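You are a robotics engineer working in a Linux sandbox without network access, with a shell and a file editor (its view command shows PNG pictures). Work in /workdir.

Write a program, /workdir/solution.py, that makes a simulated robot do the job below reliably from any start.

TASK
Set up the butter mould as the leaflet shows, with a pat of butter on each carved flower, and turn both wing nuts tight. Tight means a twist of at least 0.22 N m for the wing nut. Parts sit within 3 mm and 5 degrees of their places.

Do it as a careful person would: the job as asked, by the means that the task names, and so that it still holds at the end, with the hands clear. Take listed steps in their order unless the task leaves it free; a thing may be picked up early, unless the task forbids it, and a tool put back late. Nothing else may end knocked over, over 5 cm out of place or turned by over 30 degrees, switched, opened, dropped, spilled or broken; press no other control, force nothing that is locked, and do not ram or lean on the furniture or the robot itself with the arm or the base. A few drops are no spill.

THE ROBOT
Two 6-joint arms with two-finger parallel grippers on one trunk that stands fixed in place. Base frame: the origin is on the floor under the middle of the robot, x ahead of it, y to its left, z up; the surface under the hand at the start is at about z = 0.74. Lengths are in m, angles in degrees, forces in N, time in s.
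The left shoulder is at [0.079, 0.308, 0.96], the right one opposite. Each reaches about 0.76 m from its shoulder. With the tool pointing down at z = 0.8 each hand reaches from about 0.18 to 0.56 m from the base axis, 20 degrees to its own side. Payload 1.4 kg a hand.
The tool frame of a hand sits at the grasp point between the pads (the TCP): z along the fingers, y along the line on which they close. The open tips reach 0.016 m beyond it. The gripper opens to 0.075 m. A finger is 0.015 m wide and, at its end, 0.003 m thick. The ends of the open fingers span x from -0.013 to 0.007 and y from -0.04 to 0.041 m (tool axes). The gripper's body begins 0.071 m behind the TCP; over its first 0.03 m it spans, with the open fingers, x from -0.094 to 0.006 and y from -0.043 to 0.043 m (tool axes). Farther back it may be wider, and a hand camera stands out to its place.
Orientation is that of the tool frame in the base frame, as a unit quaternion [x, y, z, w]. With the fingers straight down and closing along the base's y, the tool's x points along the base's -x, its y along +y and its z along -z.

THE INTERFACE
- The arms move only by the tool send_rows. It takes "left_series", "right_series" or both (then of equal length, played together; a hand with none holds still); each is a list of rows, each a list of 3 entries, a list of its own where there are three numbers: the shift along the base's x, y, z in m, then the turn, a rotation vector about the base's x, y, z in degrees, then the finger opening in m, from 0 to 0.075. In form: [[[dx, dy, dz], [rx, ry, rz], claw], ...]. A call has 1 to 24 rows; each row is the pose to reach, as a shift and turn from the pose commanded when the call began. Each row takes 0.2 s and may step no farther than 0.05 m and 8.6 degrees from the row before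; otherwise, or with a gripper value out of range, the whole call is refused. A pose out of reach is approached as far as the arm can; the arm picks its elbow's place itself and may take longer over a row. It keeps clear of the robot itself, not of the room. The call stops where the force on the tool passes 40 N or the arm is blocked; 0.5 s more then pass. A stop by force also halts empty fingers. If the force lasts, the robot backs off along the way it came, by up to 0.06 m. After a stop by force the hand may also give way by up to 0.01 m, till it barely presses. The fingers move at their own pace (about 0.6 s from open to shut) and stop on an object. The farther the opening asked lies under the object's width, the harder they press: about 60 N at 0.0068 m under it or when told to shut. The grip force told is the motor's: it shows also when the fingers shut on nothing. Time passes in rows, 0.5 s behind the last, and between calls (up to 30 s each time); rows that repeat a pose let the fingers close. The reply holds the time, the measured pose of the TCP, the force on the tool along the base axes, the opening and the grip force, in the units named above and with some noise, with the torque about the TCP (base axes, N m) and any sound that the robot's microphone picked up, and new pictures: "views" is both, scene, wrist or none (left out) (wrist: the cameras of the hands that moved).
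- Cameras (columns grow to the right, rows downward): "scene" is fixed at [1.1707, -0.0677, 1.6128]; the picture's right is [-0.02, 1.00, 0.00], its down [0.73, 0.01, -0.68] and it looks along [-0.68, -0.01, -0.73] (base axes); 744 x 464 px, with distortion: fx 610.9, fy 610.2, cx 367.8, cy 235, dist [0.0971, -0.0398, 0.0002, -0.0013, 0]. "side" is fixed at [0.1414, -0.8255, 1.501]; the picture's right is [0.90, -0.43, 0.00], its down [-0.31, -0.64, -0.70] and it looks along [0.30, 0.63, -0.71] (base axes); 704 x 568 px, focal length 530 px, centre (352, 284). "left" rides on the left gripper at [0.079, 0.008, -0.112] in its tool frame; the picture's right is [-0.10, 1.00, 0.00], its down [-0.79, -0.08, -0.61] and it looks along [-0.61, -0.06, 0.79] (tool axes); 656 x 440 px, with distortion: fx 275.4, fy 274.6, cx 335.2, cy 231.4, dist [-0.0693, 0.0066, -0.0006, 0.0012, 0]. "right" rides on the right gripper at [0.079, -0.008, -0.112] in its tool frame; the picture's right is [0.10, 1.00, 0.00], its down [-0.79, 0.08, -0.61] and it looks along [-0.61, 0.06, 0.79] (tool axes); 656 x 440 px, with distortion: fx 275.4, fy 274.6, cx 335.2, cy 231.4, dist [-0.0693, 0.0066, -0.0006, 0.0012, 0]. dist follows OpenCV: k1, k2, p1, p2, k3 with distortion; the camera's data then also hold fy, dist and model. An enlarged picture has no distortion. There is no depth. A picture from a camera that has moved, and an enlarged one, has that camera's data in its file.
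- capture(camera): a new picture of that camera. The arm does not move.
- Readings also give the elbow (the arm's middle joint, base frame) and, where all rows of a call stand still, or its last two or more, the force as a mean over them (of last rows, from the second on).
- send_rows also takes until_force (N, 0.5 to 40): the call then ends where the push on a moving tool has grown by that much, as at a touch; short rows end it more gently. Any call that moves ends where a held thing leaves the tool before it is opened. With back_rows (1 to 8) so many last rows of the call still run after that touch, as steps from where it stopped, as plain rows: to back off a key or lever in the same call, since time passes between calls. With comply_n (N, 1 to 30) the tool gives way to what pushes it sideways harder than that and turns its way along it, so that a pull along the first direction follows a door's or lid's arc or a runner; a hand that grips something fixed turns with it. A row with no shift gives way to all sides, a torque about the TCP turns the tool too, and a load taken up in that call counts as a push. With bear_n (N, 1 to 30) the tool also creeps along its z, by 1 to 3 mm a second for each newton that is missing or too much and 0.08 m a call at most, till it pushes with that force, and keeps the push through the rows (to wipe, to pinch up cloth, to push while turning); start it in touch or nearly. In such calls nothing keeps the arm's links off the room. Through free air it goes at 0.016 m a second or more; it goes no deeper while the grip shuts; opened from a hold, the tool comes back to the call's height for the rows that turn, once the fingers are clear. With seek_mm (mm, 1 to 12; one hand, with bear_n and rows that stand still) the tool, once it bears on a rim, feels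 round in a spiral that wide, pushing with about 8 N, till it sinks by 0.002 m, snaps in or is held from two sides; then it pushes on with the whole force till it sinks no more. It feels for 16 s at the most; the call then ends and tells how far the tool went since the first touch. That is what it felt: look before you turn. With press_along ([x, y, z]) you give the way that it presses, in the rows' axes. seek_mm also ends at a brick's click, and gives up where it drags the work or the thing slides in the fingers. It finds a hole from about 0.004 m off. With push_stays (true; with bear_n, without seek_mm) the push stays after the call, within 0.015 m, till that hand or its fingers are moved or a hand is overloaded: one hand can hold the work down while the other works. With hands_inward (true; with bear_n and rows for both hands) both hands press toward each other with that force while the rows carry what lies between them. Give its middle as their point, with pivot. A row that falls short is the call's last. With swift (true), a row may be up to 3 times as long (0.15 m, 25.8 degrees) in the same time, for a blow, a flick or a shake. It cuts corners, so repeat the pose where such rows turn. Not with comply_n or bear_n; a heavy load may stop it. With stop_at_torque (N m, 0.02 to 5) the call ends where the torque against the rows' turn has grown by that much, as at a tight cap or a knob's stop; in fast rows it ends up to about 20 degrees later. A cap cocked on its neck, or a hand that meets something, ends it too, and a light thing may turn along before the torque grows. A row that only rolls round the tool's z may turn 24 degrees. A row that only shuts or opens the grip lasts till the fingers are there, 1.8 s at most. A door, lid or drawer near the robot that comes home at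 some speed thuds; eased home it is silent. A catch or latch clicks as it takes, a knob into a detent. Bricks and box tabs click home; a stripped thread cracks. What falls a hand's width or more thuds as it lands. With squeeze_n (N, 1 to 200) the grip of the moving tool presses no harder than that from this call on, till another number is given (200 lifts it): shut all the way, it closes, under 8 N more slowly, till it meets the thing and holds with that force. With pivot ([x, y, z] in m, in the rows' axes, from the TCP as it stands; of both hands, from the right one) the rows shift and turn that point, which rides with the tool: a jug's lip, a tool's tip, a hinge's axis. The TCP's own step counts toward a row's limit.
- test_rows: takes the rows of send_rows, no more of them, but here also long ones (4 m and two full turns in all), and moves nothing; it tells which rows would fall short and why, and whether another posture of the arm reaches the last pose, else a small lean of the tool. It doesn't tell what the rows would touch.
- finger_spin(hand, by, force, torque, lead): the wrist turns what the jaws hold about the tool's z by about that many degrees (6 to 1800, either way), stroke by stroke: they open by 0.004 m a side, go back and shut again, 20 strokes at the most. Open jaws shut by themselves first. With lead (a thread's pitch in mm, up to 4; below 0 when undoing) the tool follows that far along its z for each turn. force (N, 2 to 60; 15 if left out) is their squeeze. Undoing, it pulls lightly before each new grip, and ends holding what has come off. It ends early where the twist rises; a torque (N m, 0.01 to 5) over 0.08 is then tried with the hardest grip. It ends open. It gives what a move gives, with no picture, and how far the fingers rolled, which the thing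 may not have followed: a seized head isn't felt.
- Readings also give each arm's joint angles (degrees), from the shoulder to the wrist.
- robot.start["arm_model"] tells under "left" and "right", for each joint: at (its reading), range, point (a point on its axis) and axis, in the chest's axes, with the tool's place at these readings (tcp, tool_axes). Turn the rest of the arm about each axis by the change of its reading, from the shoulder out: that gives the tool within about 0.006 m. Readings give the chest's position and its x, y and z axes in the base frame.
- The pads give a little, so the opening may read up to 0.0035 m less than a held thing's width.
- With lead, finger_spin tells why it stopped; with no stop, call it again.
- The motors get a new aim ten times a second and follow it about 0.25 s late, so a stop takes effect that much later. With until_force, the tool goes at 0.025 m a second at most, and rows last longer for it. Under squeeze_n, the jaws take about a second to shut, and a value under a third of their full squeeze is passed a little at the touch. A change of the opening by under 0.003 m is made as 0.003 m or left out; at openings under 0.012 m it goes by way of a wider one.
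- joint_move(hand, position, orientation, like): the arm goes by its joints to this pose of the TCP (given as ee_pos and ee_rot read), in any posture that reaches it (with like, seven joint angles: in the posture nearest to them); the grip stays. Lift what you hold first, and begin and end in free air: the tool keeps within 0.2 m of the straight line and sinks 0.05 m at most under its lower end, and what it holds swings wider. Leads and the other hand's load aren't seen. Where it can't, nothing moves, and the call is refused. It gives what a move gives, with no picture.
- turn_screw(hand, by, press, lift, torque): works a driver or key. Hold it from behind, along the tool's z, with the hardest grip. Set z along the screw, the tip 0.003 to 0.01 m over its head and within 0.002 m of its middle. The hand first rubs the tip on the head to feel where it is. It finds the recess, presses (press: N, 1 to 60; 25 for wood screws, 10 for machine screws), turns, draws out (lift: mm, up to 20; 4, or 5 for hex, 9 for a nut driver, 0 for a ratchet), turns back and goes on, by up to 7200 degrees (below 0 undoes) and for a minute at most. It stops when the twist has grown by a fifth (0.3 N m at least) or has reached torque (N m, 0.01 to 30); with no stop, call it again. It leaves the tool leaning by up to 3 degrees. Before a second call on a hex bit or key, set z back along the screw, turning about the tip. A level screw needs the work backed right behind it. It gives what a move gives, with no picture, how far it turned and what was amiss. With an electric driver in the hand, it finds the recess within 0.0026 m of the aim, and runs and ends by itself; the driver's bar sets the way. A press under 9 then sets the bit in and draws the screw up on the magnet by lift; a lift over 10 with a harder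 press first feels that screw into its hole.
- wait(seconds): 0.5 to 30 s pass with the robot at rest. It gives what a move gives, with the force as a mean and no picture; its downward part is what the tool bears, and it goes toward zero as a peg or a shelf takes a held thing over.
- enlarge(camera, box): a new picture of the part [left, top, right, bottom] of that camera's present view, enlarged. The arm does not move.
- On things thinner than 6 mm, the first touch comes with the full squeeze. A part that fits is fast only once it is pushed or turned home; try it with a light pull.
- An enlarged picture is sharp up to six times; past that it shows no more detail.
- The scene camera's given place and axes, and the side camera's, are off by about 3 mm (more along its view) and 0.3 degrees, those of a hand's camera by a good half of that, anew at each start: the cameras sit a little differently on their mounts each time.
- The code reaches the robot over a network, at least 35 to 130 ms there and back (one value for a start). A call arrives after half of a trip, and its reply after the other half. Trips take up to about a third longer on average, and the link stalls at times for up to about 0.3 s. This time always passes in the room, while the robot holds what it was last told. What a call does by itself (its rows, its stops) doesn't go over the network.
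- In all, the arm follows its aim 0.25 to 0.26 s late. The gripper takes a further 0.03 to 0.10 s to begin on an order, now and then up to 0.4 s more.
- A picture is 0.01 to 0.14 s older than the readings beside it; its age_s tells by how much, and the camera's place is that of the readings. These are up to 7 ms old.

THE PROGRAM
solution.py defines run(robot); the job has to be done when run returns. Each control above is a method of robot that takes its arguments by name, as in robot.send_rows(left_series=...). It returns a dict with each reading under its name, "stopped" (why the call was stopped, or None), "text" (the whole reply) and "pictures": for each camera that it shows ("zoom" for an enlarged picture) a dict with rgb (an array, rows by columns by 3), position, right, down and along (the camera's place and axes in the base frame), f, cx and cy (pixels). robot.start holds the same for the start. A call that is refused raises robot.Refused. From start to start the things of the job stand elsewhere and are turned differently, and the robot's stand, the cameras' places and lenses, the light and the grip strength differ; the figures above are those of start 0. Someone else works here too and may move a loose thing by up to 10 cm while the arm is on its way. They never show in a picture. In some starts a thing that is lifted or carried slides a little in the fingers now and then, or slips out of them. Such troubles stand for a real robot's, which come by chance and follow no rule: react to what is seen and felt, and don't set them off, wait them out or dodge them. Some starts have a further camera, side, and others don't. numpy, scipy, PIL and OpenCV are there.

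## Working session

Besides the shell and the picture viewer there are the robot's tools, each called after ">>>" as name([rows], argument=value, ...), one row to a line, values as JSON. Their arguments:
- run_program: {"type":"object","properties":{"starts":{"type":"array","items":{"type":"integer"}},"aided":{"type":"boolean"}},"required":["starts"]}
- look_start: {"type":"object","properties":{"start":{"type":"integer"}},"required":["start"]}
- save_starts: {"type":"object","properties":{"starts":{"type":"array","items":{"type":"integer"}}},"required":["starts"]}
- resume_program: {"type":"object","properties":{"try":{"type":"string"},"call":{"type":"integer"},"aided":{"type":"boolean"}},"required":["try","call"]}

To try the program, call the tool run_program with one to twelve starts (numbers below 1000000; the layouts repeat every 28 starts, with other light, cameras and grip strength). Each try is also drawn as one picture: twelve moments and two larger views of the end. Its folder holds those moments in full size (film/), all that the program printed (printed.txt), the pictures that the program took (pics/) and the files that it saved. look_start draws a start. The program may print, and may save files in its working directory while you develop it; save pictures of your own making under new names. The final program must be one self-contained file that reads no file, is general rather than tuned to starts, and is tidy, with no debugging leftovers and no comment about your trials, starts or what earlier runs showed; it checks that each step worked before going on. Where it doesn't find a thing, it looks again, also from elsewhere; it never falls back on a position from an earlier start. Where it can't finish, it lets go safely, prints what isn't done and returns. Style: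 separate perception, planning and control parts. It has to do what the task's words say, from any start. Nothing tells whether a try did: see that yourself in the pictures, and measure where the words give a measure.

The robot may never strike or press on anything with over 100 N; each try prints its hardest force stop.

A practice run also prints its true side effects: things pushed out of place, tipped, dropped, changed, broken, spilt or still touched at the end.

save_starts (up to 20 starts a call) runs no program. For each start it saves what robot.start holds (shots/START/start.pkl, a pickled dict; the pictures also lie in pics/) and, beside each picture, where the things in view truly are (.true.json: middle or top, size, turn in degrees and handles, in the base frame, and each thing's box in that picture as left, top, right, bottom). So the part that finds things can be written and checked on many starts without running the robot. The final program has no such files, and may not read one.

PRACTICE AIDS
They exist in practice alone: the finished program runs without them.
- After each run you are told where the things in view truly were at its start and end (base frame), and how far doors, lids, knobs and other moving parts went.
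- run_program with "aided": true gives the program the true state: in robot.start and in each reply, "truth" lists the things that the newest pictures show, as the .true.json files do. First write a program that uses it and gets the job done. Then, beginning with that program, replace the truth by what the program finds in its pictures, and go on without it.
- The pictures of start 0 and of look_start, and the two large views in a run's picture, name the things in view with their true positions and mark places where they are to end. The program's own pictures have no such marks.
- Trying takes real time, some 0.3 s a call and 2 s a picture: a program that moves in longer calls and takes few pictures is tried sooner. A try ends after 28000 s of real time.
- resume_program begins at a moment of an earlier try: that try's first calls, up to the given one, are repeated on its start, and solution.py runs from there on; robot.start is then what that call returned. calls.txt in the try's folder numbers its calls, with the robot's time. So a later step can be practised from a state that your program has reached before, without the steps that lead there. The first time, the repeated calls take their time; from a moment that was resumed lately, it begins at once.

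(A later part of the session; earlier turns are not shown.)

```bash
cd /workdir; cat src/planning.py
```

```text
from finding import *

# ---------------------------------------------------------------- planning

OPEN, STUD = 0.075, 0.118
SMALL_PARTS = ("carved plate", "pressing block", "press bar", "wing nut")
WING_TIP = 16.4 * MM
NUT_RESTS = [(LYING, 1.0)] + [(pose(rot_x(a * DEG), UP * 9 * MM * math.sin(a * DEG)), a / 40) for a in (0, 12, 26)]
HOME = (0.25, 0.46, 0.98, 29, 0)
HIGH_LOOKOUTS = [(0.25, 0.21, 0.98, -18, 0), (0.42, 0.14, 1.03, -15, 18), (0.42, 0.44, 1.03, 10, 18), HOME]
LOW_LOOKOUTS = [(0.22, 0.3, 0.93, 0, -12), (0.27, 0.05, 0.93, -45, -8), (0.48, 0.02, 0.95, -30, 22), (0.52, 0.28, 0.95, 0, 22),
                (0.42, 0.52, 0.95, 35, 15)]
PAD = np.array([-1, 0, 9]) * MM
TIP = np.array([(6.5, 16.4), (-7.5, 16.4), (-13, 8), (-17, 3)]) * MM


def raised(m, height):
    return moved(m, UP * height)


def between(a, b, part):
    d, turn = pose_gap(a, b)
    return moved(a, d * part, turn * part)


def box_dots(xs, ys, zs, spacing):
    grid = np.stack(np.meshgrid(*(np.linspace(a, b, int((b - a) / spacing) + 2) for a, b in (xs, ys, zs))), -1).reshape(-1, 3)
    return grid[((grid == grid.min(0)) | (grid == grid.max(0))).any(1)]


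class HandCloud:
    """Points on the gripper and its camera, in the tool frame."""

    def __init__(self):
        back = np.insert(np.vstack([TIP / MM, FINGER_BACK[5:]]), 1, 0, axis=1)
        thick = np.interp(-back[:, 2], -FINGER_FRONT[:, 2], FINGER_FRONT[:, 1])
        lines = (back, back + np.outer(thick, [0, 1, 0]), FINGER_FRONT, FINGER_FRONT * [1, 0, 1])
        finger = np.vstack([dots(line, 4)[dots(line, 4)[:, 2] > -4] for line in lines] + [dots(line, 10) for line in lines])
        camera = apply(pose(rot_y(-37.6 * DEG), (79, 0, -112)), box_dots((-11, 11), (-20, 20), (-22, 0), 12))
        body = np.vstack([box_dots((-94, 7), (-50, 50), (-105, -58), 15), box_dots((-74, -14), (-30, 30), (-190, -105), 22),
                          camera, dots([(-14, 0, -120), (74, 0, -120)], 12)])
        self.points = np.vstack([finger * [1, -1, 1], finger, body]) * MM
        self.side = np.outer(np.repeat([-0.5, 0.5, 0], [len(finger), len(finger), len(body)]), [0, 1, 0])
        self.tip = self.points[:, 2] > -5 * MM
        self.body = body * MM
        self.hull = self.at(OPEN)[ConvexHull(self.at(OPEN)).vertices]

    def at(self, opening):
        return self.points + self.side * np.asarray(opening)[..., None, None]


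CLOUD = HandCloud()


def pinch(x, y, low, heading, lean):
    """The tool pose with the pads over (x, y) and the lowest point of the fingers at the height `low`."""
    rot = tool_rot(heading, lean)
    pad = rot @ PAD
    return pose(rot, (x - pad[0], y - pad[1], low + (TIP @ [math.sin(lean), math.cos(lean)]).max()))


class Grasps:
    """The ways to hold a kind of part: tool poses in its frame, widths and costs. Rough ones only serve to fetch it."""

    def __init__(self, shape, exact, rough=()):
        def spares_part(tool):
            body = apply(tool, CLOUD.body) - UP * shape.size[2] / 2
            return (np.abs(body) - shape.size / 2).max(1).min() > 6 * MM

        rows = [(*row, group is rough) for group in (exact, rough) for row in group if spares_part(row[0])]
        self.tools, self.widths, self.costs, self.rough = (np.array(column) for column in zip(*rows))
        self.openings = np.minimum(self.widths + np.where(self.rough, 30, 17) * MM, OPEN)
        nut = shape.name == "wing nut"
        self.for_lying = nut & ((self.widths > 0.03) | self.rough)
        self.seating = np.where(self.rough | nut & (self.tools[:, 2, 2] > -0.999), np.inf, 0)
        self.need_level = self.for_lying & ~self.rough & ((LYING @ self.tools)[:, 2, 0] < -0.4)

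    def costs_at(self, places, handled=True):
        """A lying nut that has been handled rolls onto a wing, whose tip a leaning hand would miss."""
        return np.where(self.for_lying == lies(places)[:, None], self.costs + 6 * handled * self.need_level, np.inf)


def flat_grasps(low, sides, leans=range(-30, 51, 10), askew=(0,)):
    """Grasps on a pair of faces. Each side is a heading (degrees), a width and places along the faces (mm), with costs."""
    return [(pinch(*rot_z(heading * DEG)[:2, 0] * along * MM, low * MM, (heading + off) * DEG, lean * DEG), width * MM,
             cost + ((lean - 8) / 38) ** 2)
            for first, width, places in sides for heading in (first, first + 180)
            for along, cost in places for lean in leans for off in askew]


def knob_grasps(low, leans):
    return flat_grasps(low, [(heading, 20.4, [(0, 0.2 * (heading % 90 > 0))]) for heading in range(0, 180, 15)], leans)


def nut_grasps():
    """By the tips of the wings when it lies, by the boss when it stands, and roughly along its axis when it lies."""
    by_tips = [(inv(LYING) @ pinch(0, -WING_TIP, 0, heading * DEG, lean * DEG), 46 * MM, 0.4 * (lean == -30))
               for heading in (-90, 90) for lean in (-30, -20, -10, 0, 15, 30, 40, 48)]
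    by_boss = [(pinch(0, 0, 2.5 * MM, heading * DEG, lean * DEG), 18 * MM, abs(lean) / 60)
               for heading in (0, 180) for lean in (-20, 0, 20, 40)]
    by_ends = [(inv(LYING) @ pinch(0, -11 * MM, 0, heading * DEG, lean * DEG), 20 * MM, 1.0)
               for heading in (0, 180) for lean in (0, 20, 35, 47)]
    return by_tips + by_boss, by_ends


def lies(place):
    return np.abs(place[..., 2, 2]) < 0.7


def at_rest(place):
    """The pose in which a part that is let go about there rests on the table; a lying nut is taken as level."""
    if not lies(place):
        return pose(rot_z(yaw_of(place)), (*place[:2, 3], TABLE))
    return pose(rot_z(math.atan2(place[0, 2], -place[1, 2])), (*place[:2, 3], TABLE)) @ LYING


def stance(thing):
    """The pose of a part that its grasps refer to."""
    if thing.kind != "wing nut":
        return thing.pose
    return pose(between(at_rest(thing.pose), thing.pose, 0.15)[:3, :3], thing.pose[:3, 3])


GRASPS = {kind: Grasps(SHAPES[kind], *groups) for kind, groups in {
    "carved plate": [flat_grasps(1.5, [(0, 46, [(0, 0), (-12, 0.3), (-20, 1.2)]), (90, 66, [(0, 0.8), (-11, 1.4)])],
                                 (*range(-30, 41, 10), 47)),
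                     flat_grasps(2, [(0, 46, [(-24, 1.2)]), (90, 66, [(-15, 1.6)])], (15, 22, 28, 34, 41, 48, 54))
                     + flat_grasps(2, [(0, 46, [(-19, 1.6)])], (15, 25, 33, 41, 48, 54), (-20, 20))],
    "butter pat": [flat_grasps(17, [(0, 44, [(0, 0)]), (90, 64, [(0, 1.2)])])],
    "pressing block": [knob_grasps(13, range(-30, 51, 10)) + knob_grasps(16, [58])],
    "long side": [flat_grasps(35, [(0, 10, [(-19, 0.1), (21, 0), (-36, 0.6), (38, 0.4)])])],
    "cross board": [flat_grasps(33, [(0, 10, [(-2, 0), (-7, 0.3)])])],
    "press bar": [flat_grasps(2, [(0, 28, [(0, 0), (25, 0.3), (-25, 0.5)])])],
    "wing nut": nut_grasps()}.items()}


class Relief:
    """How high everything stands on each cell, grown sideways by 2, 6 and 16 mm."""

    def __init__(self, floor, bodies):
        layer = np.zeros(Floor.SIZE, np.float32)
        for pts in sorted((apply(b.pose, c) for b in bodies for _, c in b.shape.solids), key=lambda c: c[:, 2].max()):
            Floor.paint(layer, pts, pts[:, 2].max())
        self.floor, self.heights = floor, np.maximum(layer, floor.heights)
        self.grown = np.stack([cv2.dilate(self.heights, cv2.getStructuringElement(cv2.MORPH_ELLIPSE, (k, k)))
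                               for k in (3, 7, 17)])

    def above(self, pts, level):
        return pts[..., 2] - self.grown[(level, *Floor.cells(pts))]

    def crowding(self, tools, openings):
        """Cost of having the hand at these poses: infinite where it would touch, raised where it comes close."""
        pts = CLOUD.at(openings) @ tools[:, :3, :3].transpose(0, 2, 1) + tools[:, None, :3, 3]
        level, margin = np.where(CLOUD.tip, 0, 1), np.where(CLOUD.tip, -0.5 * MM, 3 * MM)
        touches = (self.above(pts, level) < margin).any(1)
        return np.where(touches, np.inf, 0.6 * (self.above(pts, level + 1) < margin).any(1))

    def room(self, reserved=()):
        """Each cell's distance from the nearest one on which nothing may be put."""
        free = (self.floor.usable & (self.heights < TABLE + 3 * MM)).astype(np.uint8)
        for pts in reserved:
            Floor.paint(free, pts, 0)
        return cv2.distanceTransform(free, cv2.DIST_L2, 5) * Floor.CELL


def squeeze_cost(value, least, easy):
    return np.where(value < least, np.inf, 2 * np.clip((easy - value) / (easy - least), 0, None) ** 2)


def reach_cost(hand, tools):
    """How hard these tool poses are for the arm: infinite out of reach or with the hand in the table."""
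    q, spare = hand.kin.solve(tools)
    q = q - hand.error[Hand.OFFSET]
    room = np.minimum(q - hand.kin.low, hand.kin.high - q)[..., [0, 1, 3, 4, 5]].min(-1)
    room = np.minimum(room, hand.kin.high[2] - q[..., 2] - 15 * DEG)
    lowest = (tools[..., 2, :3] @ CLOUD.hull.T).min(-1) + tools[..., 2, 3]
    cost = squeeze_cost(spare, 2 * MM, 45 * MM) + squeeze_cost(room, 4 * DEG, 22 * DEG)
    return np.where(lowest > TABLE - 1 * MM, cost, np.inf)


def footprint(shape, where, margin=0.0):
    half = shape.size[:2] / 2 + margin
    return apply(where, box_dots((-half[0], half[0]), (-half[1], half[1]), (0, 0), 0.012))


def mirrored(hand, x, y, z, heading, lean):
    """A tool pose that is given for the left hand, on this hand's side."""
    side = np.sign(hand.kin.foot[1])
    return pose(tool_rot(side * heading * DEG, lean * DEG), (x, side * y, z))


class Move:
    """One pick and place. `tool` is the grasp in the part's frame; `goal` is None for a place on the table."""

    def __init__(self, cost, thing, hand, grasp, place, goal):
        self.cost, self.thing, self.hand, self.place, self.goal, self.tries = cost, thing, hand, place, goal, 0
        self.tool, self.width, self.opening, self.rough = grasp


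class Planner:
    REGRASP = 2.5

    def __init__(self, world):
        self.world, self.floor = world, Floor()
        self.hands = list(world.hands.values())
        self.reserved = []

    def relief(self, *without):
        return Relief(self.floor, [t for t in self.world.things if t not in without and not t.holder])

    def spots(self, thing, relief):
        """Resting poses on free table, and their costs."""
        room = relief.room(self.reserved)
        grid = np.mgrid[0.2:0.6:0.02, -0.6:0.6:0.02].reshape(2, -1).T
        space = room[Floor.cells(grid)] - min(norm(thing.shape.size[:2]) / 2, 0.045)
        chosen = []
        for hand in self.hands:
            cost = squeeze_cost(space, 0.012, 0.06) + ((np.linalg.norm(grid - hand.kin.foot[:2], axis=1) - 0.33) / 0.2) ** 2
            for _ in range(14):
                best = np.argmin(cost)
                if cost[best] < np.inf:
                    chosen.append((grid[best], squeeze_cost(space[best], 0.012, 0.06)))
                    cost[np.linalg.norm(grid - grid[best], axis=1) < 0.045] = np.inf
        nut = thing.kind == "wing nut"
        found = [(pose(rot_z(yaw * DEG), (*at, TABLE)) @ rest, cost + extra + norm(at - thing.pose[:2, 3]))
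                 for at, cost in chosen for yaw in range(0, 360, 20)
                 for rest, extra in (NUT_RESTS if nut else [(np.eye(4), 0)])]
        found = [row for row in found if nut or room[Floor.cells(footprint(thing.shape, row[0]))].min() > 0.015]
        return np.array([p for p, _ in found]).reshape(-1, 4, 4), np.array([c for _, c in found])

    def route(self, thing, goals, hands, aside=False, later=None, without=None):
        """The first move of the cheapest way to a goal in one of these hands, by way of the table if need be or if
        `aside`. `later` is the relief from which the part would be fetched if it is not to be built in yet."""
        grasps, relief = GRASPS[thing.kind], self.relief(thing, without)
        stopover = self.REGRASP * (3 if thing.kind in ("long side", "cross board", "butter pat") else 1)

        def reach(places, lift):
            tools = places[:, None] @ grasps.tools
            return np.array([np.maximum(reach_cost(hand, tools), reach_cost(hand, tools + shift(0, 0, lift) - np.eye(4)))
                             for hand in self.hands])

        def crowding(among, place, openings=grasps.openings):
            return among.crowding(place @ grasps.tools, openings)

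        start, places, count = stance(thing), np.array(goals), len(goals)
        here = reach(start[None], 0.03) + grasps.costs_at(start[None], thing.handled)
        for hand, tool in thing.failed_grasps:
            here[self.hands.index(hand), 0, np.abs(grasps.tools - tool).max((1, 2)) < 1e-6] += 1.5
        now, then = (here + crowding(among, start) for among in (relief, later or relief))
        putting = reach(places, 0.04) + grasps.seating
        putting += 0 if later else [crowding(relief, p, grasps.widths + 6 * MM) for p in places]
        putting[[hand not in hands for hand in self.hands]] = np.inf
        picking, rests = np.full_like(putting, np.inf), places
        if aside or (then + putting).min() > stopover:
            spots, spot_costs = self.spots(thing, relief)
            places, rests = np.vstack([places, spots]), np.array([*places, *map(at_rest, spots)])
            putting = np.hstack([putting, reach(spots, 0.03)])
            picking = np.hstack([picking, reach(rests[count:], 0.03) + grasps.costs_at(rests[count:])
                                 + spot_costs[:, None] + stopover])
        checked, final = set(range(count)), np.arange(len(places)) < count
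        here = np.where(final[:, None], np.inf if aside else then, now)
        while True:
            onward = [np.where(final, 0.0, np.inf)]
            for _ in range(2):
                held = (putting + onward[-1][:, None]).min(1, keepdims=True)
                onward.append(np.where(final, 0.0, (picking + held).min((0, 2))))
            total = here + putting + onward[2][:, None]
            if total.min() == np.inf:
                return None
            h, p, g = np.unravel_index(np.argmin(total), total.shape)
            second = np.argmin((picking[:, p:p + 1] + putting).min((0, 2)) + onward[1])
            if p < count or {p, second} <= checked:
                grasp = grasps.tools[g], grasps.widths[g], grasps.openings[g], grasps.rough[g]
                return Move(total.min(), thing, self.hands[h], grasp, places[p], p if p < count else None)
            for spot in {p, second} - checked:
                putting[:, spot] += crowding(relief, places[spot])
                picking[:, spot] += np.maximum(*(crowding(among, rests[spot]) for among in (relief, later or relief)))
                checked.add(spot)

    def aside(self, hand):
        """The move that puts what the hand holds on the table, as it is held."""
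        thing, relief = hand.load, self.relief()
        spots, costs = self.spots(thing, relief)
        tools = spots @ inv(thing.grip)
        costs = costs + np.minimum(reach_cost(hand, tools), 50)
        few = np.argsort(costs)[:60]
        best = few[np.argmin(costs[few] + np.minimum(relief.crowding(tools[few], np.full(len(few), OPEN)), 20))]
        grasp = inv(thing.grip), hand.width + 2 * MM, min(hand.width + 19 * MM, OPEN), False
        return Move(costs[best], thing, hand, grasp, spots[best], None)

    def vantages(self, point):
        """Hands and tool poses that look down on the point, from a few sides."""
        relief = self.relief()
        for distance, swerve in ((0.17, 0), (0.22, 35), (0.22, -35), (0.13, 0)):
            options = []
            for hand in self.hands:
                heading = math.atan2(*(point - hand.kin.foot)[1::-1]) + swerve * DEG
                for lean in np.array([-10, 0, 15, 30, 45]) * DEG:
                    rot = tool_rot(heading, lean)
                    tool = pose(rot, [*point[:2], TABLE] - rot[:, 2] * distance + rot[:, 0] * 0.025)
                    cost = reach_cost(hand, tool) + relief.crowding(raised(tool, -0.03)[None], np.array([OPEN]))[0]
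                    options.append((cost + abs(lean) + norm((point - hand.kin.foot)[:2]), hand, tool))
            cost, hand, tool = min(options, key=lambda row: row[0])
            if cost < np.inf:
                yield hand, tool

    def lookouts(self, rows):
        """Hands and tool poses for these views of the table, as far as there is room for them."""
        relief = self.relief()
        for hand in self.hands:
            for tool in (mirrored(hand, *row) for row in rows):
                if relief.crowding(raised(tool, -0.03)[None], np.array([OPEN]))[0] < np.inf:
                    yield hand, tool

    def path(self, hand, goal, opening):
        """Tool poses that lead to the goal: up, over what is in the way, and down."""
        relief, start = self.relief(), hand.tool
        cloud = np.vstack([CLOUD.at(max(opening, hand.width))[::2]]
                          + [apply(t.grip, t.shape.rim) for t in self.world.things if t.holder is hand])
        best = (-np.inf, None)
        for tuck in (0.0, 0.12):
            for level in TABLE + np.array([0.025, 0.05, 0.08, 0.11, 0.14, 0.18]):
                ends = [raised(m, max(0.0, level - apply(m, cloud)[:, 2].min())) for m in (start, goal)]
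                a, b = (hand.joints_for(m) for m in ends)
                middle = hand.true_tool((a + b) / 2)
                inward = unit((hand.kin.foot - middle[:3, 3]) * [1, 1, 0]) * tuck
                middle = moved(middle, inward + UP * max(0.0, level - apply(middle, cloud)[:, 2].min()))
                c = hand.joints_for(middle)
                steps = [np.linspace(p, q, int(np.abs(q - p).max() / (3 * DEG)) + 2) for p, q in ((a, c), (c, b))]
                gap = min(relief.above(apply(hand.true_tool(q), cloud), 2).min() for q in np.vstack(steps))
                if gap > best[0] + 2 * MM:
                    best = (gap, [ends[0], middle, ends[1]])
                if gap > 0.018:
                    return best[1]
        return best[1]

    def loose(self):
        return [t for t in self.world.things if t.kind in SMALL_PARTS and not t.base]

    def lying_on(self, base, where):
        """The loose parts that would be in the way of the base at this pose."""
        def gap(thing):
            pts = apply(inv(where) @ thing.pose, thing.shape.rim)
            return (np.abs(pts[:, :2]) - base.shape.size[:2] / 2).max(1).min()

        return [t for t in self.loose() if gap(t) < 0.025]

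    def site(self, base):
        """Where the base is best worked on."""
        room = self.relief(base, *self.loose()).room()
        outline = footprint(base.shape, np.eye(4))
        best = (np.inf, base.pose)
        for yaw in np.arange(30, 151, 10) * DEG:
            for x, y in np.mgrid[0.29:0.5:0.015, -0.18:0.21:0.015].reshape(2, -1).T:
                cost = ((x - 0.35) / 0.055) ** 2 + ((y - 0.01) / 0.07) ** 2 + ((yaw - math.pi / 2) / 0.4) ** 2
                if cost < best[0]:
                    where = pose(rot_z(yaw_of(base.pose) + wrap(yaw - yaw_of(base.pose), math.pi)), (x, y, TABLE))
                    cost += squeeze_cost(room[Floor.cells(apply(where, outline))].min(), 0.012, 0.05)
                    cost += sum({"wing nut": 0.1, "press bar": 1.5}.get(t.kind, 0.7) for t in self.lying_on(base, where))
                    best = min(best, (cost, where), key=lambda row: row[0])
        return best[1]

    def carry_base(self, base, site):
        """For each hand its tool poses on a stud at both ends of the base's way, and how high the base must be lifted."""
        relief = self.relief(base)
        turns = [(heading * DEG, lean * DEG) for lean in range(0, 51, 16) for heading in range(-180, 180, 15)]
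        upright = np.array([pinch(0, 0, 0.062, *turn) for turn in turns])
        headings, leans = np.array(turns).T
        options = []
        for where in (site, site @ pose(rot_z(math.pi))):
            turn = wrap(yaw_of(where) - yaw_of(base.pose))
            twist = wrap(headings - headings[:, None] - turn) ** 2 + np.where(leans == leans[:, None], 0, np.inf)
            for ways in ((-1, 1), (1, -1)):
                holds = []
                for hand, way in zip(self.hands, ways):
                    ends = [upright + shift(*apply(m, [way * STUD, 0, 0])) - np.eye(4) for m in (base.pose, where)]
                    costs = [reach_cost(hand, e) + relief.crowding(e, np.full(len(e), 0.045))
                             + wrap(headings - math.atan2(*(e[0, :3, 3] - hand.kin.foot)[1::-1])) ** 2 for e in ends]
                    both = costs[0][:, None] + costs[1] + twist + (leans - 0.4) ** 2
                    holds.append([(both[i].min(), (ends[0][i], ends[1][both[i].argmin()])) for i in both.min(1).argsort()[:16]])
                options += [(turn ** 2 + a + b, dict(zip(self.hands, tools)), where)
                            for (a, b), tools in (zip(*pair) for pair in itertools.product(*holds))]
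        best = (np.inf, None)
        for cost, tools, where in sorted(options, key=lambda row: row[0]):
            if cost < best[0]:
                gap = min(self.apart({hand: between(*ends, part) for hand, ends in tools.items()}) for part in (0, 0.5, 1))
                best = min(best, (cost + squeeze_cost(gap, 0.05, 0.1), tools, where), key=lambda row: row[0])
        if best[1] is None:
            return None
        swept = np.vstack([footprint(base.shape, between(base.pose, best[2], part)) for part in np.linspace(0, 1, 20)])
        highest = relief.grown[(1, *Floor.cells(swept))].max() - TABLE
        return best[1], best[2], highest + 0.015 if highest > 2 * MM else 0.0

    def apart(self, tools):
        """The gap between the two arms with their tools at these poses."""
        clouds = []
        for hand, tool in tools.items():
            joints = hand.kin.frames(hand.joints_for(tool))[0]
            links = dots(joints[2:5], 0.03)
            clouds.append((np.vstack([apply(tool, CLOUD.at(OPEN)[::4]), links]), len(links)))
        (a, a_links), (b, b_links) = clouds
        gaps = np.linalg.norm(a[:, None] - b, axis=2)
        gaps[-a_links:] -= 0.04
        gaps[:, -b_links:] -= 0.04
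        return gaps.min()
```

```bash
cd /workdir; cat src/skills.py
```

```text
from control import *


class Stuck(Exception):
    """The job cannot be finished."""


class Seat:
    """A part's place in the base's frame. It is let go `drop` above it and may first touch at the `entries` above it."""

    def __init__(self, kind, x, y, z, turn=0, entries=(), drop=0):
        self.kind, self.pose = kind, pose(rot_z(turn * DEG), np.array([x, y, z]) * MM)
        self.entries, self.drop = np.array(entries) * MM, drop * MM
        self.thing, self.hand, self.done = None, None, False

    def poses(self):
        return [self.pose @ pose(rot_z(a * DEG)) for a in range(0, 360, 30 if self.kind == "wing nut" else 180)]


def leaflet_steps():
    return [[Seat("carved plate", x, 0, 24, entries=[5]) for x in (-39, 39)],
            [Seat("long side", 0, y, 18, entries=[18, 6]) for y in (-29, 29)],
            [Seat("cross board", x, 0, 24, 90, entries=[50, 22]) for x in (0, -78, 78)],
            [Seat("butter pat", x, 0, 36, entries=[38], drop=23) for x in (-39, 39)],
            [Seat("pressing block", x, 0, 64, entries=[10]) for x in (-39, 39)],
            [Seat("press bar", 0, 0, 97, entries=[23])],
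            [Seat("wing nut", x, 0, 118, entries=[2]) for x in (-118, 118)]]


NUT_DOWN, PITCH, TIGHT = 0.111, 1.25 * MM, 0.48
BOSS_GRASP = pinch(0, 0, 3.5 * MM, 0, 0)


def squeeze_for(move):
    if move.thing.kind == "wing nut":
        return 10 if lies(move.thing.pose) else 25
    return 4 if move.thing.kind == "butter pat" else 200


def resting_doubt(thing, place, shift_mm, turn_deg):
    """The covariance of a thing that rests on the table; a lying nut may also roll onto a wing."""
    cov = spread((shift_mm, shift_mm, 0.2), (0.2, 0.2, turn_deg))
    return cov + spread(0, (0, 0, 12), place[:3, :3]) if thing.kind == "wing nut" and lies(place) else cov


class Worker:
    """The handling skills."""

    def __init__(self, link, world, planner):
        self.link, self.world, self.planner = link, world, planner
        self.arms = {hand: Arm(link, world, name) for name, hand in world.hands.items()}
        self.finder, self.base = Finder(world), None

    def note(self, *words):
        pass

    def travel(self, arm, goal, opening=None, look=True):
        up, middle, over = self.planner.path(arm.hand, goal, arm.opening if opening is None else opening)
        rise = arm.straight(up, 0.025) if norm(pose_gap(arm.hand.tool, up)[0]) > 2 * MM else []
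        arm.go(rise + [middle, over] + arm.straight(goal, 0.02, over), opening, look=look)

    def park(self, arm):
        home = mirrored(arm.hand, *HOME)
        if norm(pose_gap(arm.hand.tool, home)[0]) > 0.05:
            self.travel(arm, home, look=False)

    def call_on(self, hand):
        """The arm of this hand, with the other one out of its way."""
        for other, arm in self.arms.items():
            if other is not hand:
                self.park(arm)
        return self.arms[hand]

    def survey(self):
        """Finds the parts and maps the table: from across it, from high above, and if need be from nearer by."""
        for hand, arm in self.arms.items():
            arm.go([mirrored(hand, *HOME)], OPEN)
        self.finder.take_in(View(self.link.capture(camera="scene")["pictures"]["scene"]), self.world.cameras["scene"])
        for rows in (HIGH_LOOKOUTS, LOW_LOOKOUTS):
            for hand, tool in self.planner.lookouts(rows):
                arm = self.call_on(hand)
                self.travel(arm, tool)
                self.finder.take_in(View(arm.picture), hand)
            self.finder.settle()
            missing = [looks.shape.name for looks in self.finder.missing() if looks.shape.name != "leaflet"]
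            if not missing:
                self.finder.add_holders()
            self.planner.floor = self.finder.floor()
            if not missing:
                self.base = self.world.of_kind("base")[0]
                return
        raise Stuck("not found: " + ", ".join(missing))

    def find_again(self, thing):
        """Looks for a lost thing round where it was, and then all over the table."""
        searches = [(self.planner.vantages(thing.centre), 0.15), (self.planner.lookouts(LOW_LOOKOUTS + HIGH_LOOKOUTS), 1.5)]
        earlier = []
        for hand, tool, reach in ((*view, reach) for views, reach in searches for view in views):
            arm = self.call_on(hand)
            self.travel(arm, tool, None if hand.load else OPEN)
            arm.look()
            sighting = self.finder.spot(arm.view, thing, reach)
            self.note("spot", arm, thing, sighting)
            if sighting and sighting.quality > 0.5:
                if sighting.quality > 0.72 or any(norm(s.centre - sighting.centre) < 8 * MM for s in earlier):
                    self.world.relocate(thing, sighting.pose, resting_doubt(thing, sighting.pose, 3, 4), hand)
                    return
                earlier.append(sighting)
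        raise Stuck("a %s cannot be found" % thing.kind)

    def watch(self, arm, *things):
        """Looks from the hand, and once more with less trust in the model if one of these things does not fit."""
        state = self.world.state()
        arm.look()
        self.note("look", arm, things)
        doubtful = [t for t in things if not t.fits()]
        if doubtful:
            self.world.restore(state)
            arm.rest()
            self.world.slacken(arm.hand, 9)
            for t in doubtful:
                if t.holder:
                    self.world.loosen(t, spread((5, 0.5, 5), (2, 12, 2)))
                else:
                    self.world.loosen(t, spread(3, 4) if t.base else resting_doubt(t, t.pose, 8, 8))
            state = self.world.state()
            arm.look()
            self.note("look", arm, things)
            for t in things:
                if not t.fits(0.4 if t.holder or t.base or t is self.base else 0.62):
                    self.world.restore(state)
                    t.lost = not t.holder and not t.base
                    raise Trouble("the %s is not where it should be" % t.kind)
        for t in self.planner.loose():
            if t.seen[1] > 40 and not t.holder:
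                t.strikes = (t.strikes + 1) * (t.seen[0] < 0.4)

    def glance(self, points, *things):
        """Fits the model to an enlarged picture of these points from the scene camera."""
        camera = self.world.cameras["scene"]
        box = camera.box_round(points)
        if box:
            view = View(self.link.enlarge(camera="scene", box=box)["pictures"]["zoom"])
            self.world.observe(view, camera)
            self.note("glance", view, things)

    def steer(self, arm, target, tolerance, tries=3):
        """Corrects by the readings till the tool is at the pose."""
        for _ in range(tries):
            if norm(pose_gap(arm.hand.tool, target)[0]) < tolerance:
                break
            arm.go([target], pace=0.3)

    def pick(self, arm, move):
        thing, hand = move.thing, arm.hand

        def tool(height):
            return raised(stance(thing) @ move.tool, height)

        over = apply(thing.pose, thing.shape.corners)[:, 2].max() - apply(tool(0), CLOUD.hull)[:, 2].min()
        self.travel(arm, tool(over + 0.04), move.opening)
        self.watch(arm, thing)
        arm.go(arm.straight(tool(over + 0.005)), look=True)
        self.watch(arm, thing)
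        touching = bool(lies(thing.pose))
        arm.go(arm.straight(tool(-1.5 * MM * touching), 0.006), free=not touching, look=True)
        self.watch(arm, thing)
        self.steer(arm, tool(0), (4 if touching else 1.5) * MM)
        self.note("grasp", arm, tool(0))
        thing.failed_grasps.append((hand, move.tool))
        if norm(pose_gap(hand.tool, tool(0))[0]) > 8 * MM:
            raise Trouble("the hand does not get to the " + thing.kind)
        thing.lost, thing.guesses = True, [thing.pose]
        arm.grip(0, squeeze_n=squeeze_for(move))
        self.note("width", hand.width / MM, move.width / MM)
        if abs(hand.width - move.width + 1 * MM) > (12 if move.rough else 3.5) * MM:
            raise Trouble("the grip on the %s failed" % thing.kind)
        planned, grip = inv(move.tool), inv(hand.tool) @ thing.pose
        d, turn = pose_gap(planned, grip)
        grip, cov = moved(planned, d * [1, 0, 1], turn * [0, 1, 0]), spread((0.8, 0.2, 0.8), (0.4, 1.5, 0.25))
        if move.rough:
            grip, cov = between(planned, inv(hand.tool) @ thing.pose, 0.5), spread(3, (3, 3, 12), planned[:3, :3] @ thing.pose[:3, :3].T)
        elif thing.kind == "butter pat":
            across = np.abs(move.tool[:2, 1])
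            thing.shape = make_butter(squeezed=1 - across * (1 - (hand.width + 0.2 * MM) / move.width))
        elif thing.kind == "pressing block" or (thing.kind == "wing nut" and not touching):
            grip = moved(grip, turn=planned[:3, 2] * (turn @ planned[:3, 2]))
            cov = cov + spread(0, (0, 0, 3), planned[:3, :3])
        elif thing.kind == "wing nut":
            grip = inv(hand.tool) @ thing.pose
            grip = moved(grip, -apply(grip, UP * WING_TIP) * [0, 1, 0])
            about_tips = carried(np.eye(3), -grip[:3, 2] * WING_TIP)
            cov = about_tips @ spread((1, 0.3, 1), (4, 7, 4)) @ about_tips.T
        self.world.take(thing, hand, grip, cov)
        arm.go(arm.straight(raised(hand.tool, 0.03), 0.01), look=True)
        self.watch(arm, thing)
        thing.failed_grasps.clear()

    def let_go(self, arm, move, opening):
        self.world.put(move.thing, move.thing.pose, spread(1.5, 2), arm.hand)
        arm.grip(opening, 2)

    def put_down(self, arm, move):
        thing = move.thing

        def tool(height):
            planned = move.place @ (move.tool if move.rough or thing.kind == "wing nut" else inv(thing.grip))
            lowest = apply(planned @ thing.grip, thing.shape.corners)[:, 2].min()
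            return raised(planned, TABLE + height - lowest)

        self.travel(arm, tool(0.02))
        arm.look()
        arm.go(arm.straight(tool(-1.5 * MM), 0.005), free=False)
        self.note("tilt", math.degrees(math.acos(thing.pose[2, 2])))
        if apply(thing.pose, thing.shape.corners)[:, 2].min() > TABLE + 5 * MM:
            self.planner.floor.shun(move.place[:3, 3])
            move.tries += 1
            raise Trouble("the %s does not get down to the table" % thing.kind)
        self.let_go(arm, move, move.opening)
        rest = at_rest(thing.pose)
        self.world.put(thing, rest, resting_doubt(thing, rest, 2.5, 5), arm.hand)
        thing.guesses = []
        arm.go(arm.straight(raised(arm.hand.tool, 0.05)), look=True)
        self.watch(arm, thing)

    def deliver(self, move):
        """Takes the part in the hand to its seat or to its place on the table."""
        arm = self.call_on(move.hand)
        move.tries += 1
        if not move.goal:
            self.put_down(arm, move)
        elif move.thing.kind == "wing nut":
            self.start_nut(arm, move)
        else:
            self.insert(arm, move)

    def withdraw(self, arm):
        """Lifts a hand that is down among the things; an empty one opens a little first."""
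        if arm.hand.tool[2, 3] < TABLE + 0.17:
            if not arm.hand.load:
                arm.go([arm.hand.tool], min(arm.hand.width + 0.012, OPEN), free=False)
            arm.go(arm.straight(raised(arm.hand.tool, 0.04), 0.008))

    def misfit(self, thing, place):
        """How far the part's lower corners are from over their places, and how high the highest is above its place."""
        corners = np.array([(x, y, 0) for x in (-0.5, 0.5) for y in (-0.5, 0.5)]) * thing.shape.size
        gaps = apply(inv(place) @ thing.pose, corners) - corners
        return np.abs(gaps[:, :2]).max(), gaps[:, 2].max()

    def hover(self, arm, thing, local, height, tolerance):
        """Brings the held part over its seat, and corrects it by eye."""
        for _ in range(3):
            arm.go(arm.straight(self.base.pose @ raised(local, height) @ inv(thing.grip), 0.008), look=True)
            self.watch(arm, thing, self.base)
            if self.misfit(thing, self.base.pose @ local)[0] < tolerance:
                break
        self.note("align", thing, self.base.pose @ local)

    def peck(self, arm, thing, local, entry, depth):
        """Lowers the part past an entry. Where it lands on the rim, the picture shows how to aim the next try."""
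        offset, limit, rng = np.zeros(3), np.array([4 * MM, 4 * MM, 2 * DEG]), np.random.default_rng(0)

        def tool(height):
            return self.base.pose @ local @ pose(rot_z(offset[2]), (*offset[:2], height)) @ inv(thing.grip)

        for attempt in range(12):
            above = tool(entry + 4 * MM)
            arm.go([above] * 3 + arm.straight(tool(depth), 0.0025, above), pace=0.3, free=False, look=True)
            self.world.jolt(thing)
            self.watch(arm, thing, self.base)
            if attempt % 3 == 1 or thing.kind == "butter pat":
                self.glance(apply(thing.pose, thing.shape.corners), thing, self.base)
            self.note("down", thing, self.base.pose @ local, entry, depth, arm.hand.force, offset)
            if self.misfit(thing, self.base.pose @ local)[1] < entry - 2.5 * MM:
                return offset
            at = inv(self.base.pose @ local) @ thing.pose
            scatter = rng.normal(size=3) * [0.6 * MM, 0.6 * MM, 0.5 * MM / thing.shape.size[0]] * (attempt > 2)
            offset = np.clip(offset - 0.7 * np.array([*at[:2, 3], yaw_of(at)]) + scatter, -limit, limit)
        raise Trouble("the %s does not go in" % thing.kind)

    def sweep_in(self, arm, thing, local):
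        """Drags a long side's lower corner across the groove till it drops in, then lowers the other end."""
        out, end = np.sign(local[1, 3] * local[1, 1]), np.sign(apply(inv(thing.grip), PAD)[0])
        corner = np.array([end * 98, out * 5, 0]) * MM

        def play(step, *keys):
            """Each key: the corner's shift toward its end, outward and up (mm), and how far the other end is raised."""
            path = [arm.hand.tool]
            for x, y, z, pitch in keys:
                at = pose(rot_y(end * pitch * DEG), corner + np.array([end * x, out * y, z]) * MM) @ shift(*-corner)
                path += arm.straight(self.base.pose @ local @ at @ inv(thing.grip), step * MM, path[-1])
            arm.go(path[1:], free=z > 20, look=True)
            self.world.jolt(thing)
            self.watch(arm, thing, self.base)
            self.note("down", thing, self.base.pose @ local, 0, z * MM, arm.hand.force, np.zeros(3))
            return apply(inv(self.base.pose @ local) @ thing.pose, corner)[2]

        for attempt in range(4):
            play(8, (-6, 3.5 + attempt, 23, 2))
            low = play(1.5, (-6, 3.5 + attempt, 9, 2), (-6, 1, 0, 2), (-6, -7, 0, 2), (-6, 5, 0, 2), (-6, 0, 0, 2))
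            for reach in (8, 9, 10):
                if 2.5 * MM < low < 12 * MM:
                    low = play(2, (-6, -reach, 0, 2), (-6, reach, 0, 2), (-6, -reach, 0, 2), (-6, 0, 0, 2))
            for _ in range(2 * (low < 3.5 * MM)):
                play(3, (-4, 0, 1, 2), (7, 0, 1, 2), (7, 0, 0, 0), (6, 0, -2, -1), (0, 0, -3, 0))
                if self.misfit(thing, self.base.pose @ local)[1] < 3 * MM:
                    return
        raise Trouble("the long side does not go in")

    def insert(self, arm, move):
        thing, (seat, local) = move.thing, move.goal
        thing.guesses.append(self.base.pose @ local)
        self.travel(arm, self.base.pose @ raised(local, seat.entries[0] + 0.022) @ inv(thing.grip))
        self.watch(arm, thing, self.base)
        self.hover(arm, thing, local, seat.entries[0] + 0.009, 4 * MM)
        self.glance(apply(thing.pose, thing.shape.corners), thing, self.base)
        if thing.kind == "long side":
            self.sweep_in(arm, thing, local)
        else:
            self.hover(arm, thing, local, seat.entries[0] + 0.004, 1.5 * MM)
            for entry in seat.entries:
                offset = self.peck(arm, thing, local, entry, max(entry - 7 * MM, -3 * MM))
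            end = pose(rot_z(offset[2] / 2), (*offset[:2] / 2, seat.drop or -3 * MM))
            arm.go(arm.straight(self.base.pose @ local @ end @ inv(thing.grip), 0.005), free=False, look=True)
            self.world.jolt(thing)
            self.watch(arm, thing, self.base)
            self.note("down", thing, self.base.pose @ local, 0, 0, arm.hand.force, offset)
        if self.misfit(thing, self.base.pose @ local)[1] > seat.drop + 0.012:
            raise Trouble("the %s does not go down" % thing.kind)
        self.let_go(arm, move, move.width + (0.02 if seat.drop else 0.007))
        place, tilts = self.base.pose @ local, np.minimum(1.5, 2 * MM / thing.shape.size[[1, 0, 0]] / DEG)
        self.world.put(thing, place, spread((1, 1, 1.5), tilts, place[:3, :3]), self.base)
        arm.go(arm.straight(raised(arm.hand.tool, 0.05), 0.01), look=True)
        self.watch(arm, thing, self.base)
        self.note("placed", thing, self.base.pose @ local)
        if not self.settle_in(thing, seat):
            self.glance(apply(thing.pose, thing.shape.corners), thing, self.base)
            if not self.settle_in(thing, seat):
                raise Trouble("the %s does not sit right" % thing.kind)

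    def settle_in(self, thing, seat):
        """Takes the part as built in if it sits in the seat. Returns whether it does."""
        sideways, high = min(self.misfit(thing, self.base.pose @ local) for local in seat.poses())
        if sideways < 3.5 * MM and high < (8 if seat.drop else 3.5) * MM:
            thing.base, seat.thing, seat.done = self.base, thing, True
        return seat.done

    def on_stud(self, seat, yaw, height):
        return pose(rot_z(yaw), apply(self.base.pose, [*seat.pose[:2, 3], height]))

    def stroke_ends(self, hand, seat, grasp):
        """The nut's turn with the wrist wound back, and at the end of a stroke, which leaves room for tightening."""
        ends = []
        for roll in (-102 * DEG, 78 * DEG):
            yaw = math.atan2(*(self.on_stud(seat, 0, 0)[:3, 3] - hand.kin.foot)[1::-1]) - roll
            yaw -= math.atan2(-grasp[0, 1], grasp[1, 1])
            for _ in range(4):
                yaw += wrap(hand.joints_for(self.on_stud(seat, yaw, NUT_DOWN) @ grasp)[5] - roll)
            ends.append(yaw)
        return ends

    def turn(self, arm, seat, grasp, start, end, height, **options):
        yaws = np.linspace(start, end, int(abs(end - start) / (7.9 * DEG)) + 2)[1:]
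        return arm.go([self.on_stud(seat, yaw, height) @ grasp for yaw in yaws], **options)

    def start_nut(self, arm, move):
        """Sets the nut on its stud and gives it a first turn, till a light pull no longer lifts it."""
        thing, seat, hand = move.thing, move.goal[0], arm.hand
        rest = seat.pose[2, 3]
        for attempt in range(4):
            first, last = self.stroke_ends(hand, seat, inv(thing.grip))
            local = inv(self.base.pose) @ self.on_stud(seat, first, rest)
            self.travel(arm, self.base.pose @ raised(local, 0.022) @ inv(thing.grip))
            self.watch(arm, thing, self.base)
            self.hover(arm, thing, local, 0.009, 2 * MM)
            self.glance(apply(thing.pose, thing.shape.corners), thing, self.base)
            self.hover(arm, thing, local, 0.005, 0.8 * MM)
            arm.go(arm.straight(self.base.pose @ raised(local, -0.004) @ inv(thing.grip), 0.002), free=False)
            self.turn(arm, seat, inv(thing.grip), first, last, rest - 0.004, free=False, stop_at_torque=0.15)
            low = hand.tool
            arm.go(arm.straight(raised(low, 0.009), 0.003), free=False)
            self.note("pull", (hand.tool[2, 3] - low[2, 3]) / MM, hand.force)
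            if hand.tool[2, 3] - low[2, 3] < 0.004:
                arm.go([low], free=False)
                there = self.on_stud(seat, yaw_of(thing.pose), rest)
                self.world.put(thing, there, spread((0.3, 0.3, 1), (0.5, 0.5, 8)), self.base)
                thing.base, seat.thing, seat.hand = self.base, thing, hand
                arm.grip(OPEN, 2)
                return
        raise Trouble("the wing nut does not take the thread")

    def find_wings(self, arm, thing):
        """Looks at a nut on its stud, whichever way its wings point."""
        def agreement(where):
            others = [t for t in self.world.known if t is not thing]
            share, count = support(arm.view, Body(thing.shape, where), others, arm.hand.bodies())
            return (share - 0.5) * count

        self.watch(arm, self.base)
        best = max((moved(thing.pose, turn=UP * a * DEG) for a in range(-90, 90, 6)), key=agreement)
        if agreement(best) > agreement(thing.pose) + 2:
            self.world.put(thing, best, spread((0.3, 0.3, 0.8), (0.3, 0.3, 4)), self.base)
            self.world.observe(arm.view, arm.hand, [thing], rough=False)

    def screw_down(self, seat):
        """Turns a nut down its stud, half a turn at a time, and then tight."""
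        thing, hand, arm = seat.thing, seat.hand, self.call_on(seat.hand)
        first, last = self.stroke_ends(hand, seat, BOSS_GRASP)

        def height():
            return float(np.clip((inv(self.base.pose) @ thing.pose)[2, 3], NUT_DOWN, seat.pose[2, 3]))

        def wound_back():
            return first + 11 * DEG - (first + 11 * DEG - yaw_of(thing.pose)) % math.pi

        def turned():
            return (first + last) / 2 + wrap(yaw_of(hand.tool @ inv(BOSS_GRASP)) - (first + last) / 2)

        if norm(apply(hand.tool, PAD) - thing.centre) > 0.008:
            self.travel(arm, self.on_stud(seat, wound_back(), height() + 0.03) @ BOSS_GRASP, OPEN)
            self.find_wings(arm, thing)
            arm.go(arm.straight(self.on_stud(seat, wound_back(), height()) @ BOSS_GRASP, 0.008))
        stops = 0
        for stroke in range(22):
            for _ in range(3):
                self.turn(arm, seat, BOSS_GRASP, turned(), wound_back(), height(), look=True)
                self.find_wings(arm, thing)
                if abs(wrap(wound_back() - turned(), math.pi)) < 12 * DEG:
                    break
            arm.grip(0, squeeze_n=30)
            start, stopped = turned(), False
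            if abs(hand.width - 17 * MM) < 4 * MM:
                stopped = self.turn(arm, seat, BOSS_GRASP, start, last, height() - 1.5 * MM, free=False, stop_at_torque=0.13)
            stops = (stops + 1) * stopped
            self.note("stroke", thing, seat, height() / MM, hand.width / MM, stopped, hand.torque[2])
            seat.done = stopped and height() < NUT_DOWN + (1 + min(stops, 2) * 1.5) * MM and self.tighten(arm, seat, turned())
            arm.grip(OPEN)
            gone = turned() - start
            there = self.on_stud(seat, yaw_of(thing.pose) + gone, max(height() + PITCH * gone / (2 * math.pi), NUT_DOWN))
            self.world.put(thing, there, spread((0.3, 0.3, 0.6), (0.3, 0.3, 12)), self.base)
            if seat.done:
                arm.go(arm.straight(raised(hand.tool, 0.04), 0.01))
                return
        raise Trouble("the wing nut does not come tight")

    def tighten(self, arm, seat, yaw):
        """Turns on in small steps till the wrist shows the twist, with a margin for its friction."""
        arm.grip(0, 2, squeeze_n=200)
        for step in range(1, 12):
            arm.go([self.on_stud(seat, yaw - step * 3 * DEG, NUT_DOWN) @ BOSS_GRASP] * 2, free=False)
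            self.note("twist", arm.hand.torque[2])
            if arm.hand.torque[2] > TIGHT or arm.hand.joints[5] > 110 * DEG:
                break
        tight = arm.hand.torque[2] > TIGHT
        arm.go([arm.hand.tool], free=False)
        return tight

    def move_base(self, site):
        """Takes the base by both studs to its site."""
        def plan():
            way = self.planner.carry_base(base, site)
            if not way:
                raise Trouble("the base cannot be taken by both studs")
            return way

        base = self.base
        for attempt in range(2):
            tools, site, lift = plan()
            for hand, (start, _) in tools.items():
                self.travel(self.arms[hand], raised(start, 0.075), 0.045)
                self.watch(self.arms[hand], base)
            tools, site, lift = plan()
            if all(norm(pose_gap(hand.tool, ends[0])[1]) < 0.3 for hand, ends in tools.items()):
                break
        arms = {self.arms[hand]: ends for hand, ends in tools.items()}
        for arm, (start, _) in arms.items():
            arm.go(arm.straight(raised(start, 0.06)) + arm.straight(start, start=raised(start, 0.06)))
            self.steer(arm, start, 1.5 * MM)
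            arm.grip(0, squeeze_n=30)
            self.note("width", arm.hand.width / MM, 16)
        first = base.pose
        studs = {arm: apply(inv(first), apply(ends[0], PAD)) for arm, ends in arms.items()}
        count = int(max(norm(pose_gap(*ends)[0]) for ends in arms.values()) / 0.012) + 2

        def tool(arm, part, height):
            m = between(*arms[arm], part)
            return moved(m, apply(between(first, site, part), studs[arm]) - apply(m, PAD) + UP * height)

        rises = np.linspace(0, lift, int(lift / 0.01) + 2)[1:]
        way = [(0, h) for h in rises] + [(p, lift) for p in np.linspace(0, 1, count)[1:]] + [(1, lift - h) for h in rises]
        go_together({arm: [tool(arm, *at) for at in way] for arm in arms})
        a, b = sorted(arms, key=lambda arm: studs[arm][0])
        pads = [apply(arm.hand.tool, PAD) for arm in (a, b)]
        where = pose(rot_z(math.atan2(*(pads[1] - pads[0])[1::-1])), (*np.mean(pads, 0)[:2], TABLE))
        self.note("base", where, site, lift)
        self.world.put(base, where, spread((3, 3, 0.2), (0.1, 0.1, 1.5)))
        for arm in arms:
            arm.grip(0.045, 2)
        for arm in arms:
            arm.go(arm.straight(raised(arm.hand.tool, 0.08)), look=True)
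            self.watch(arm, base)
```

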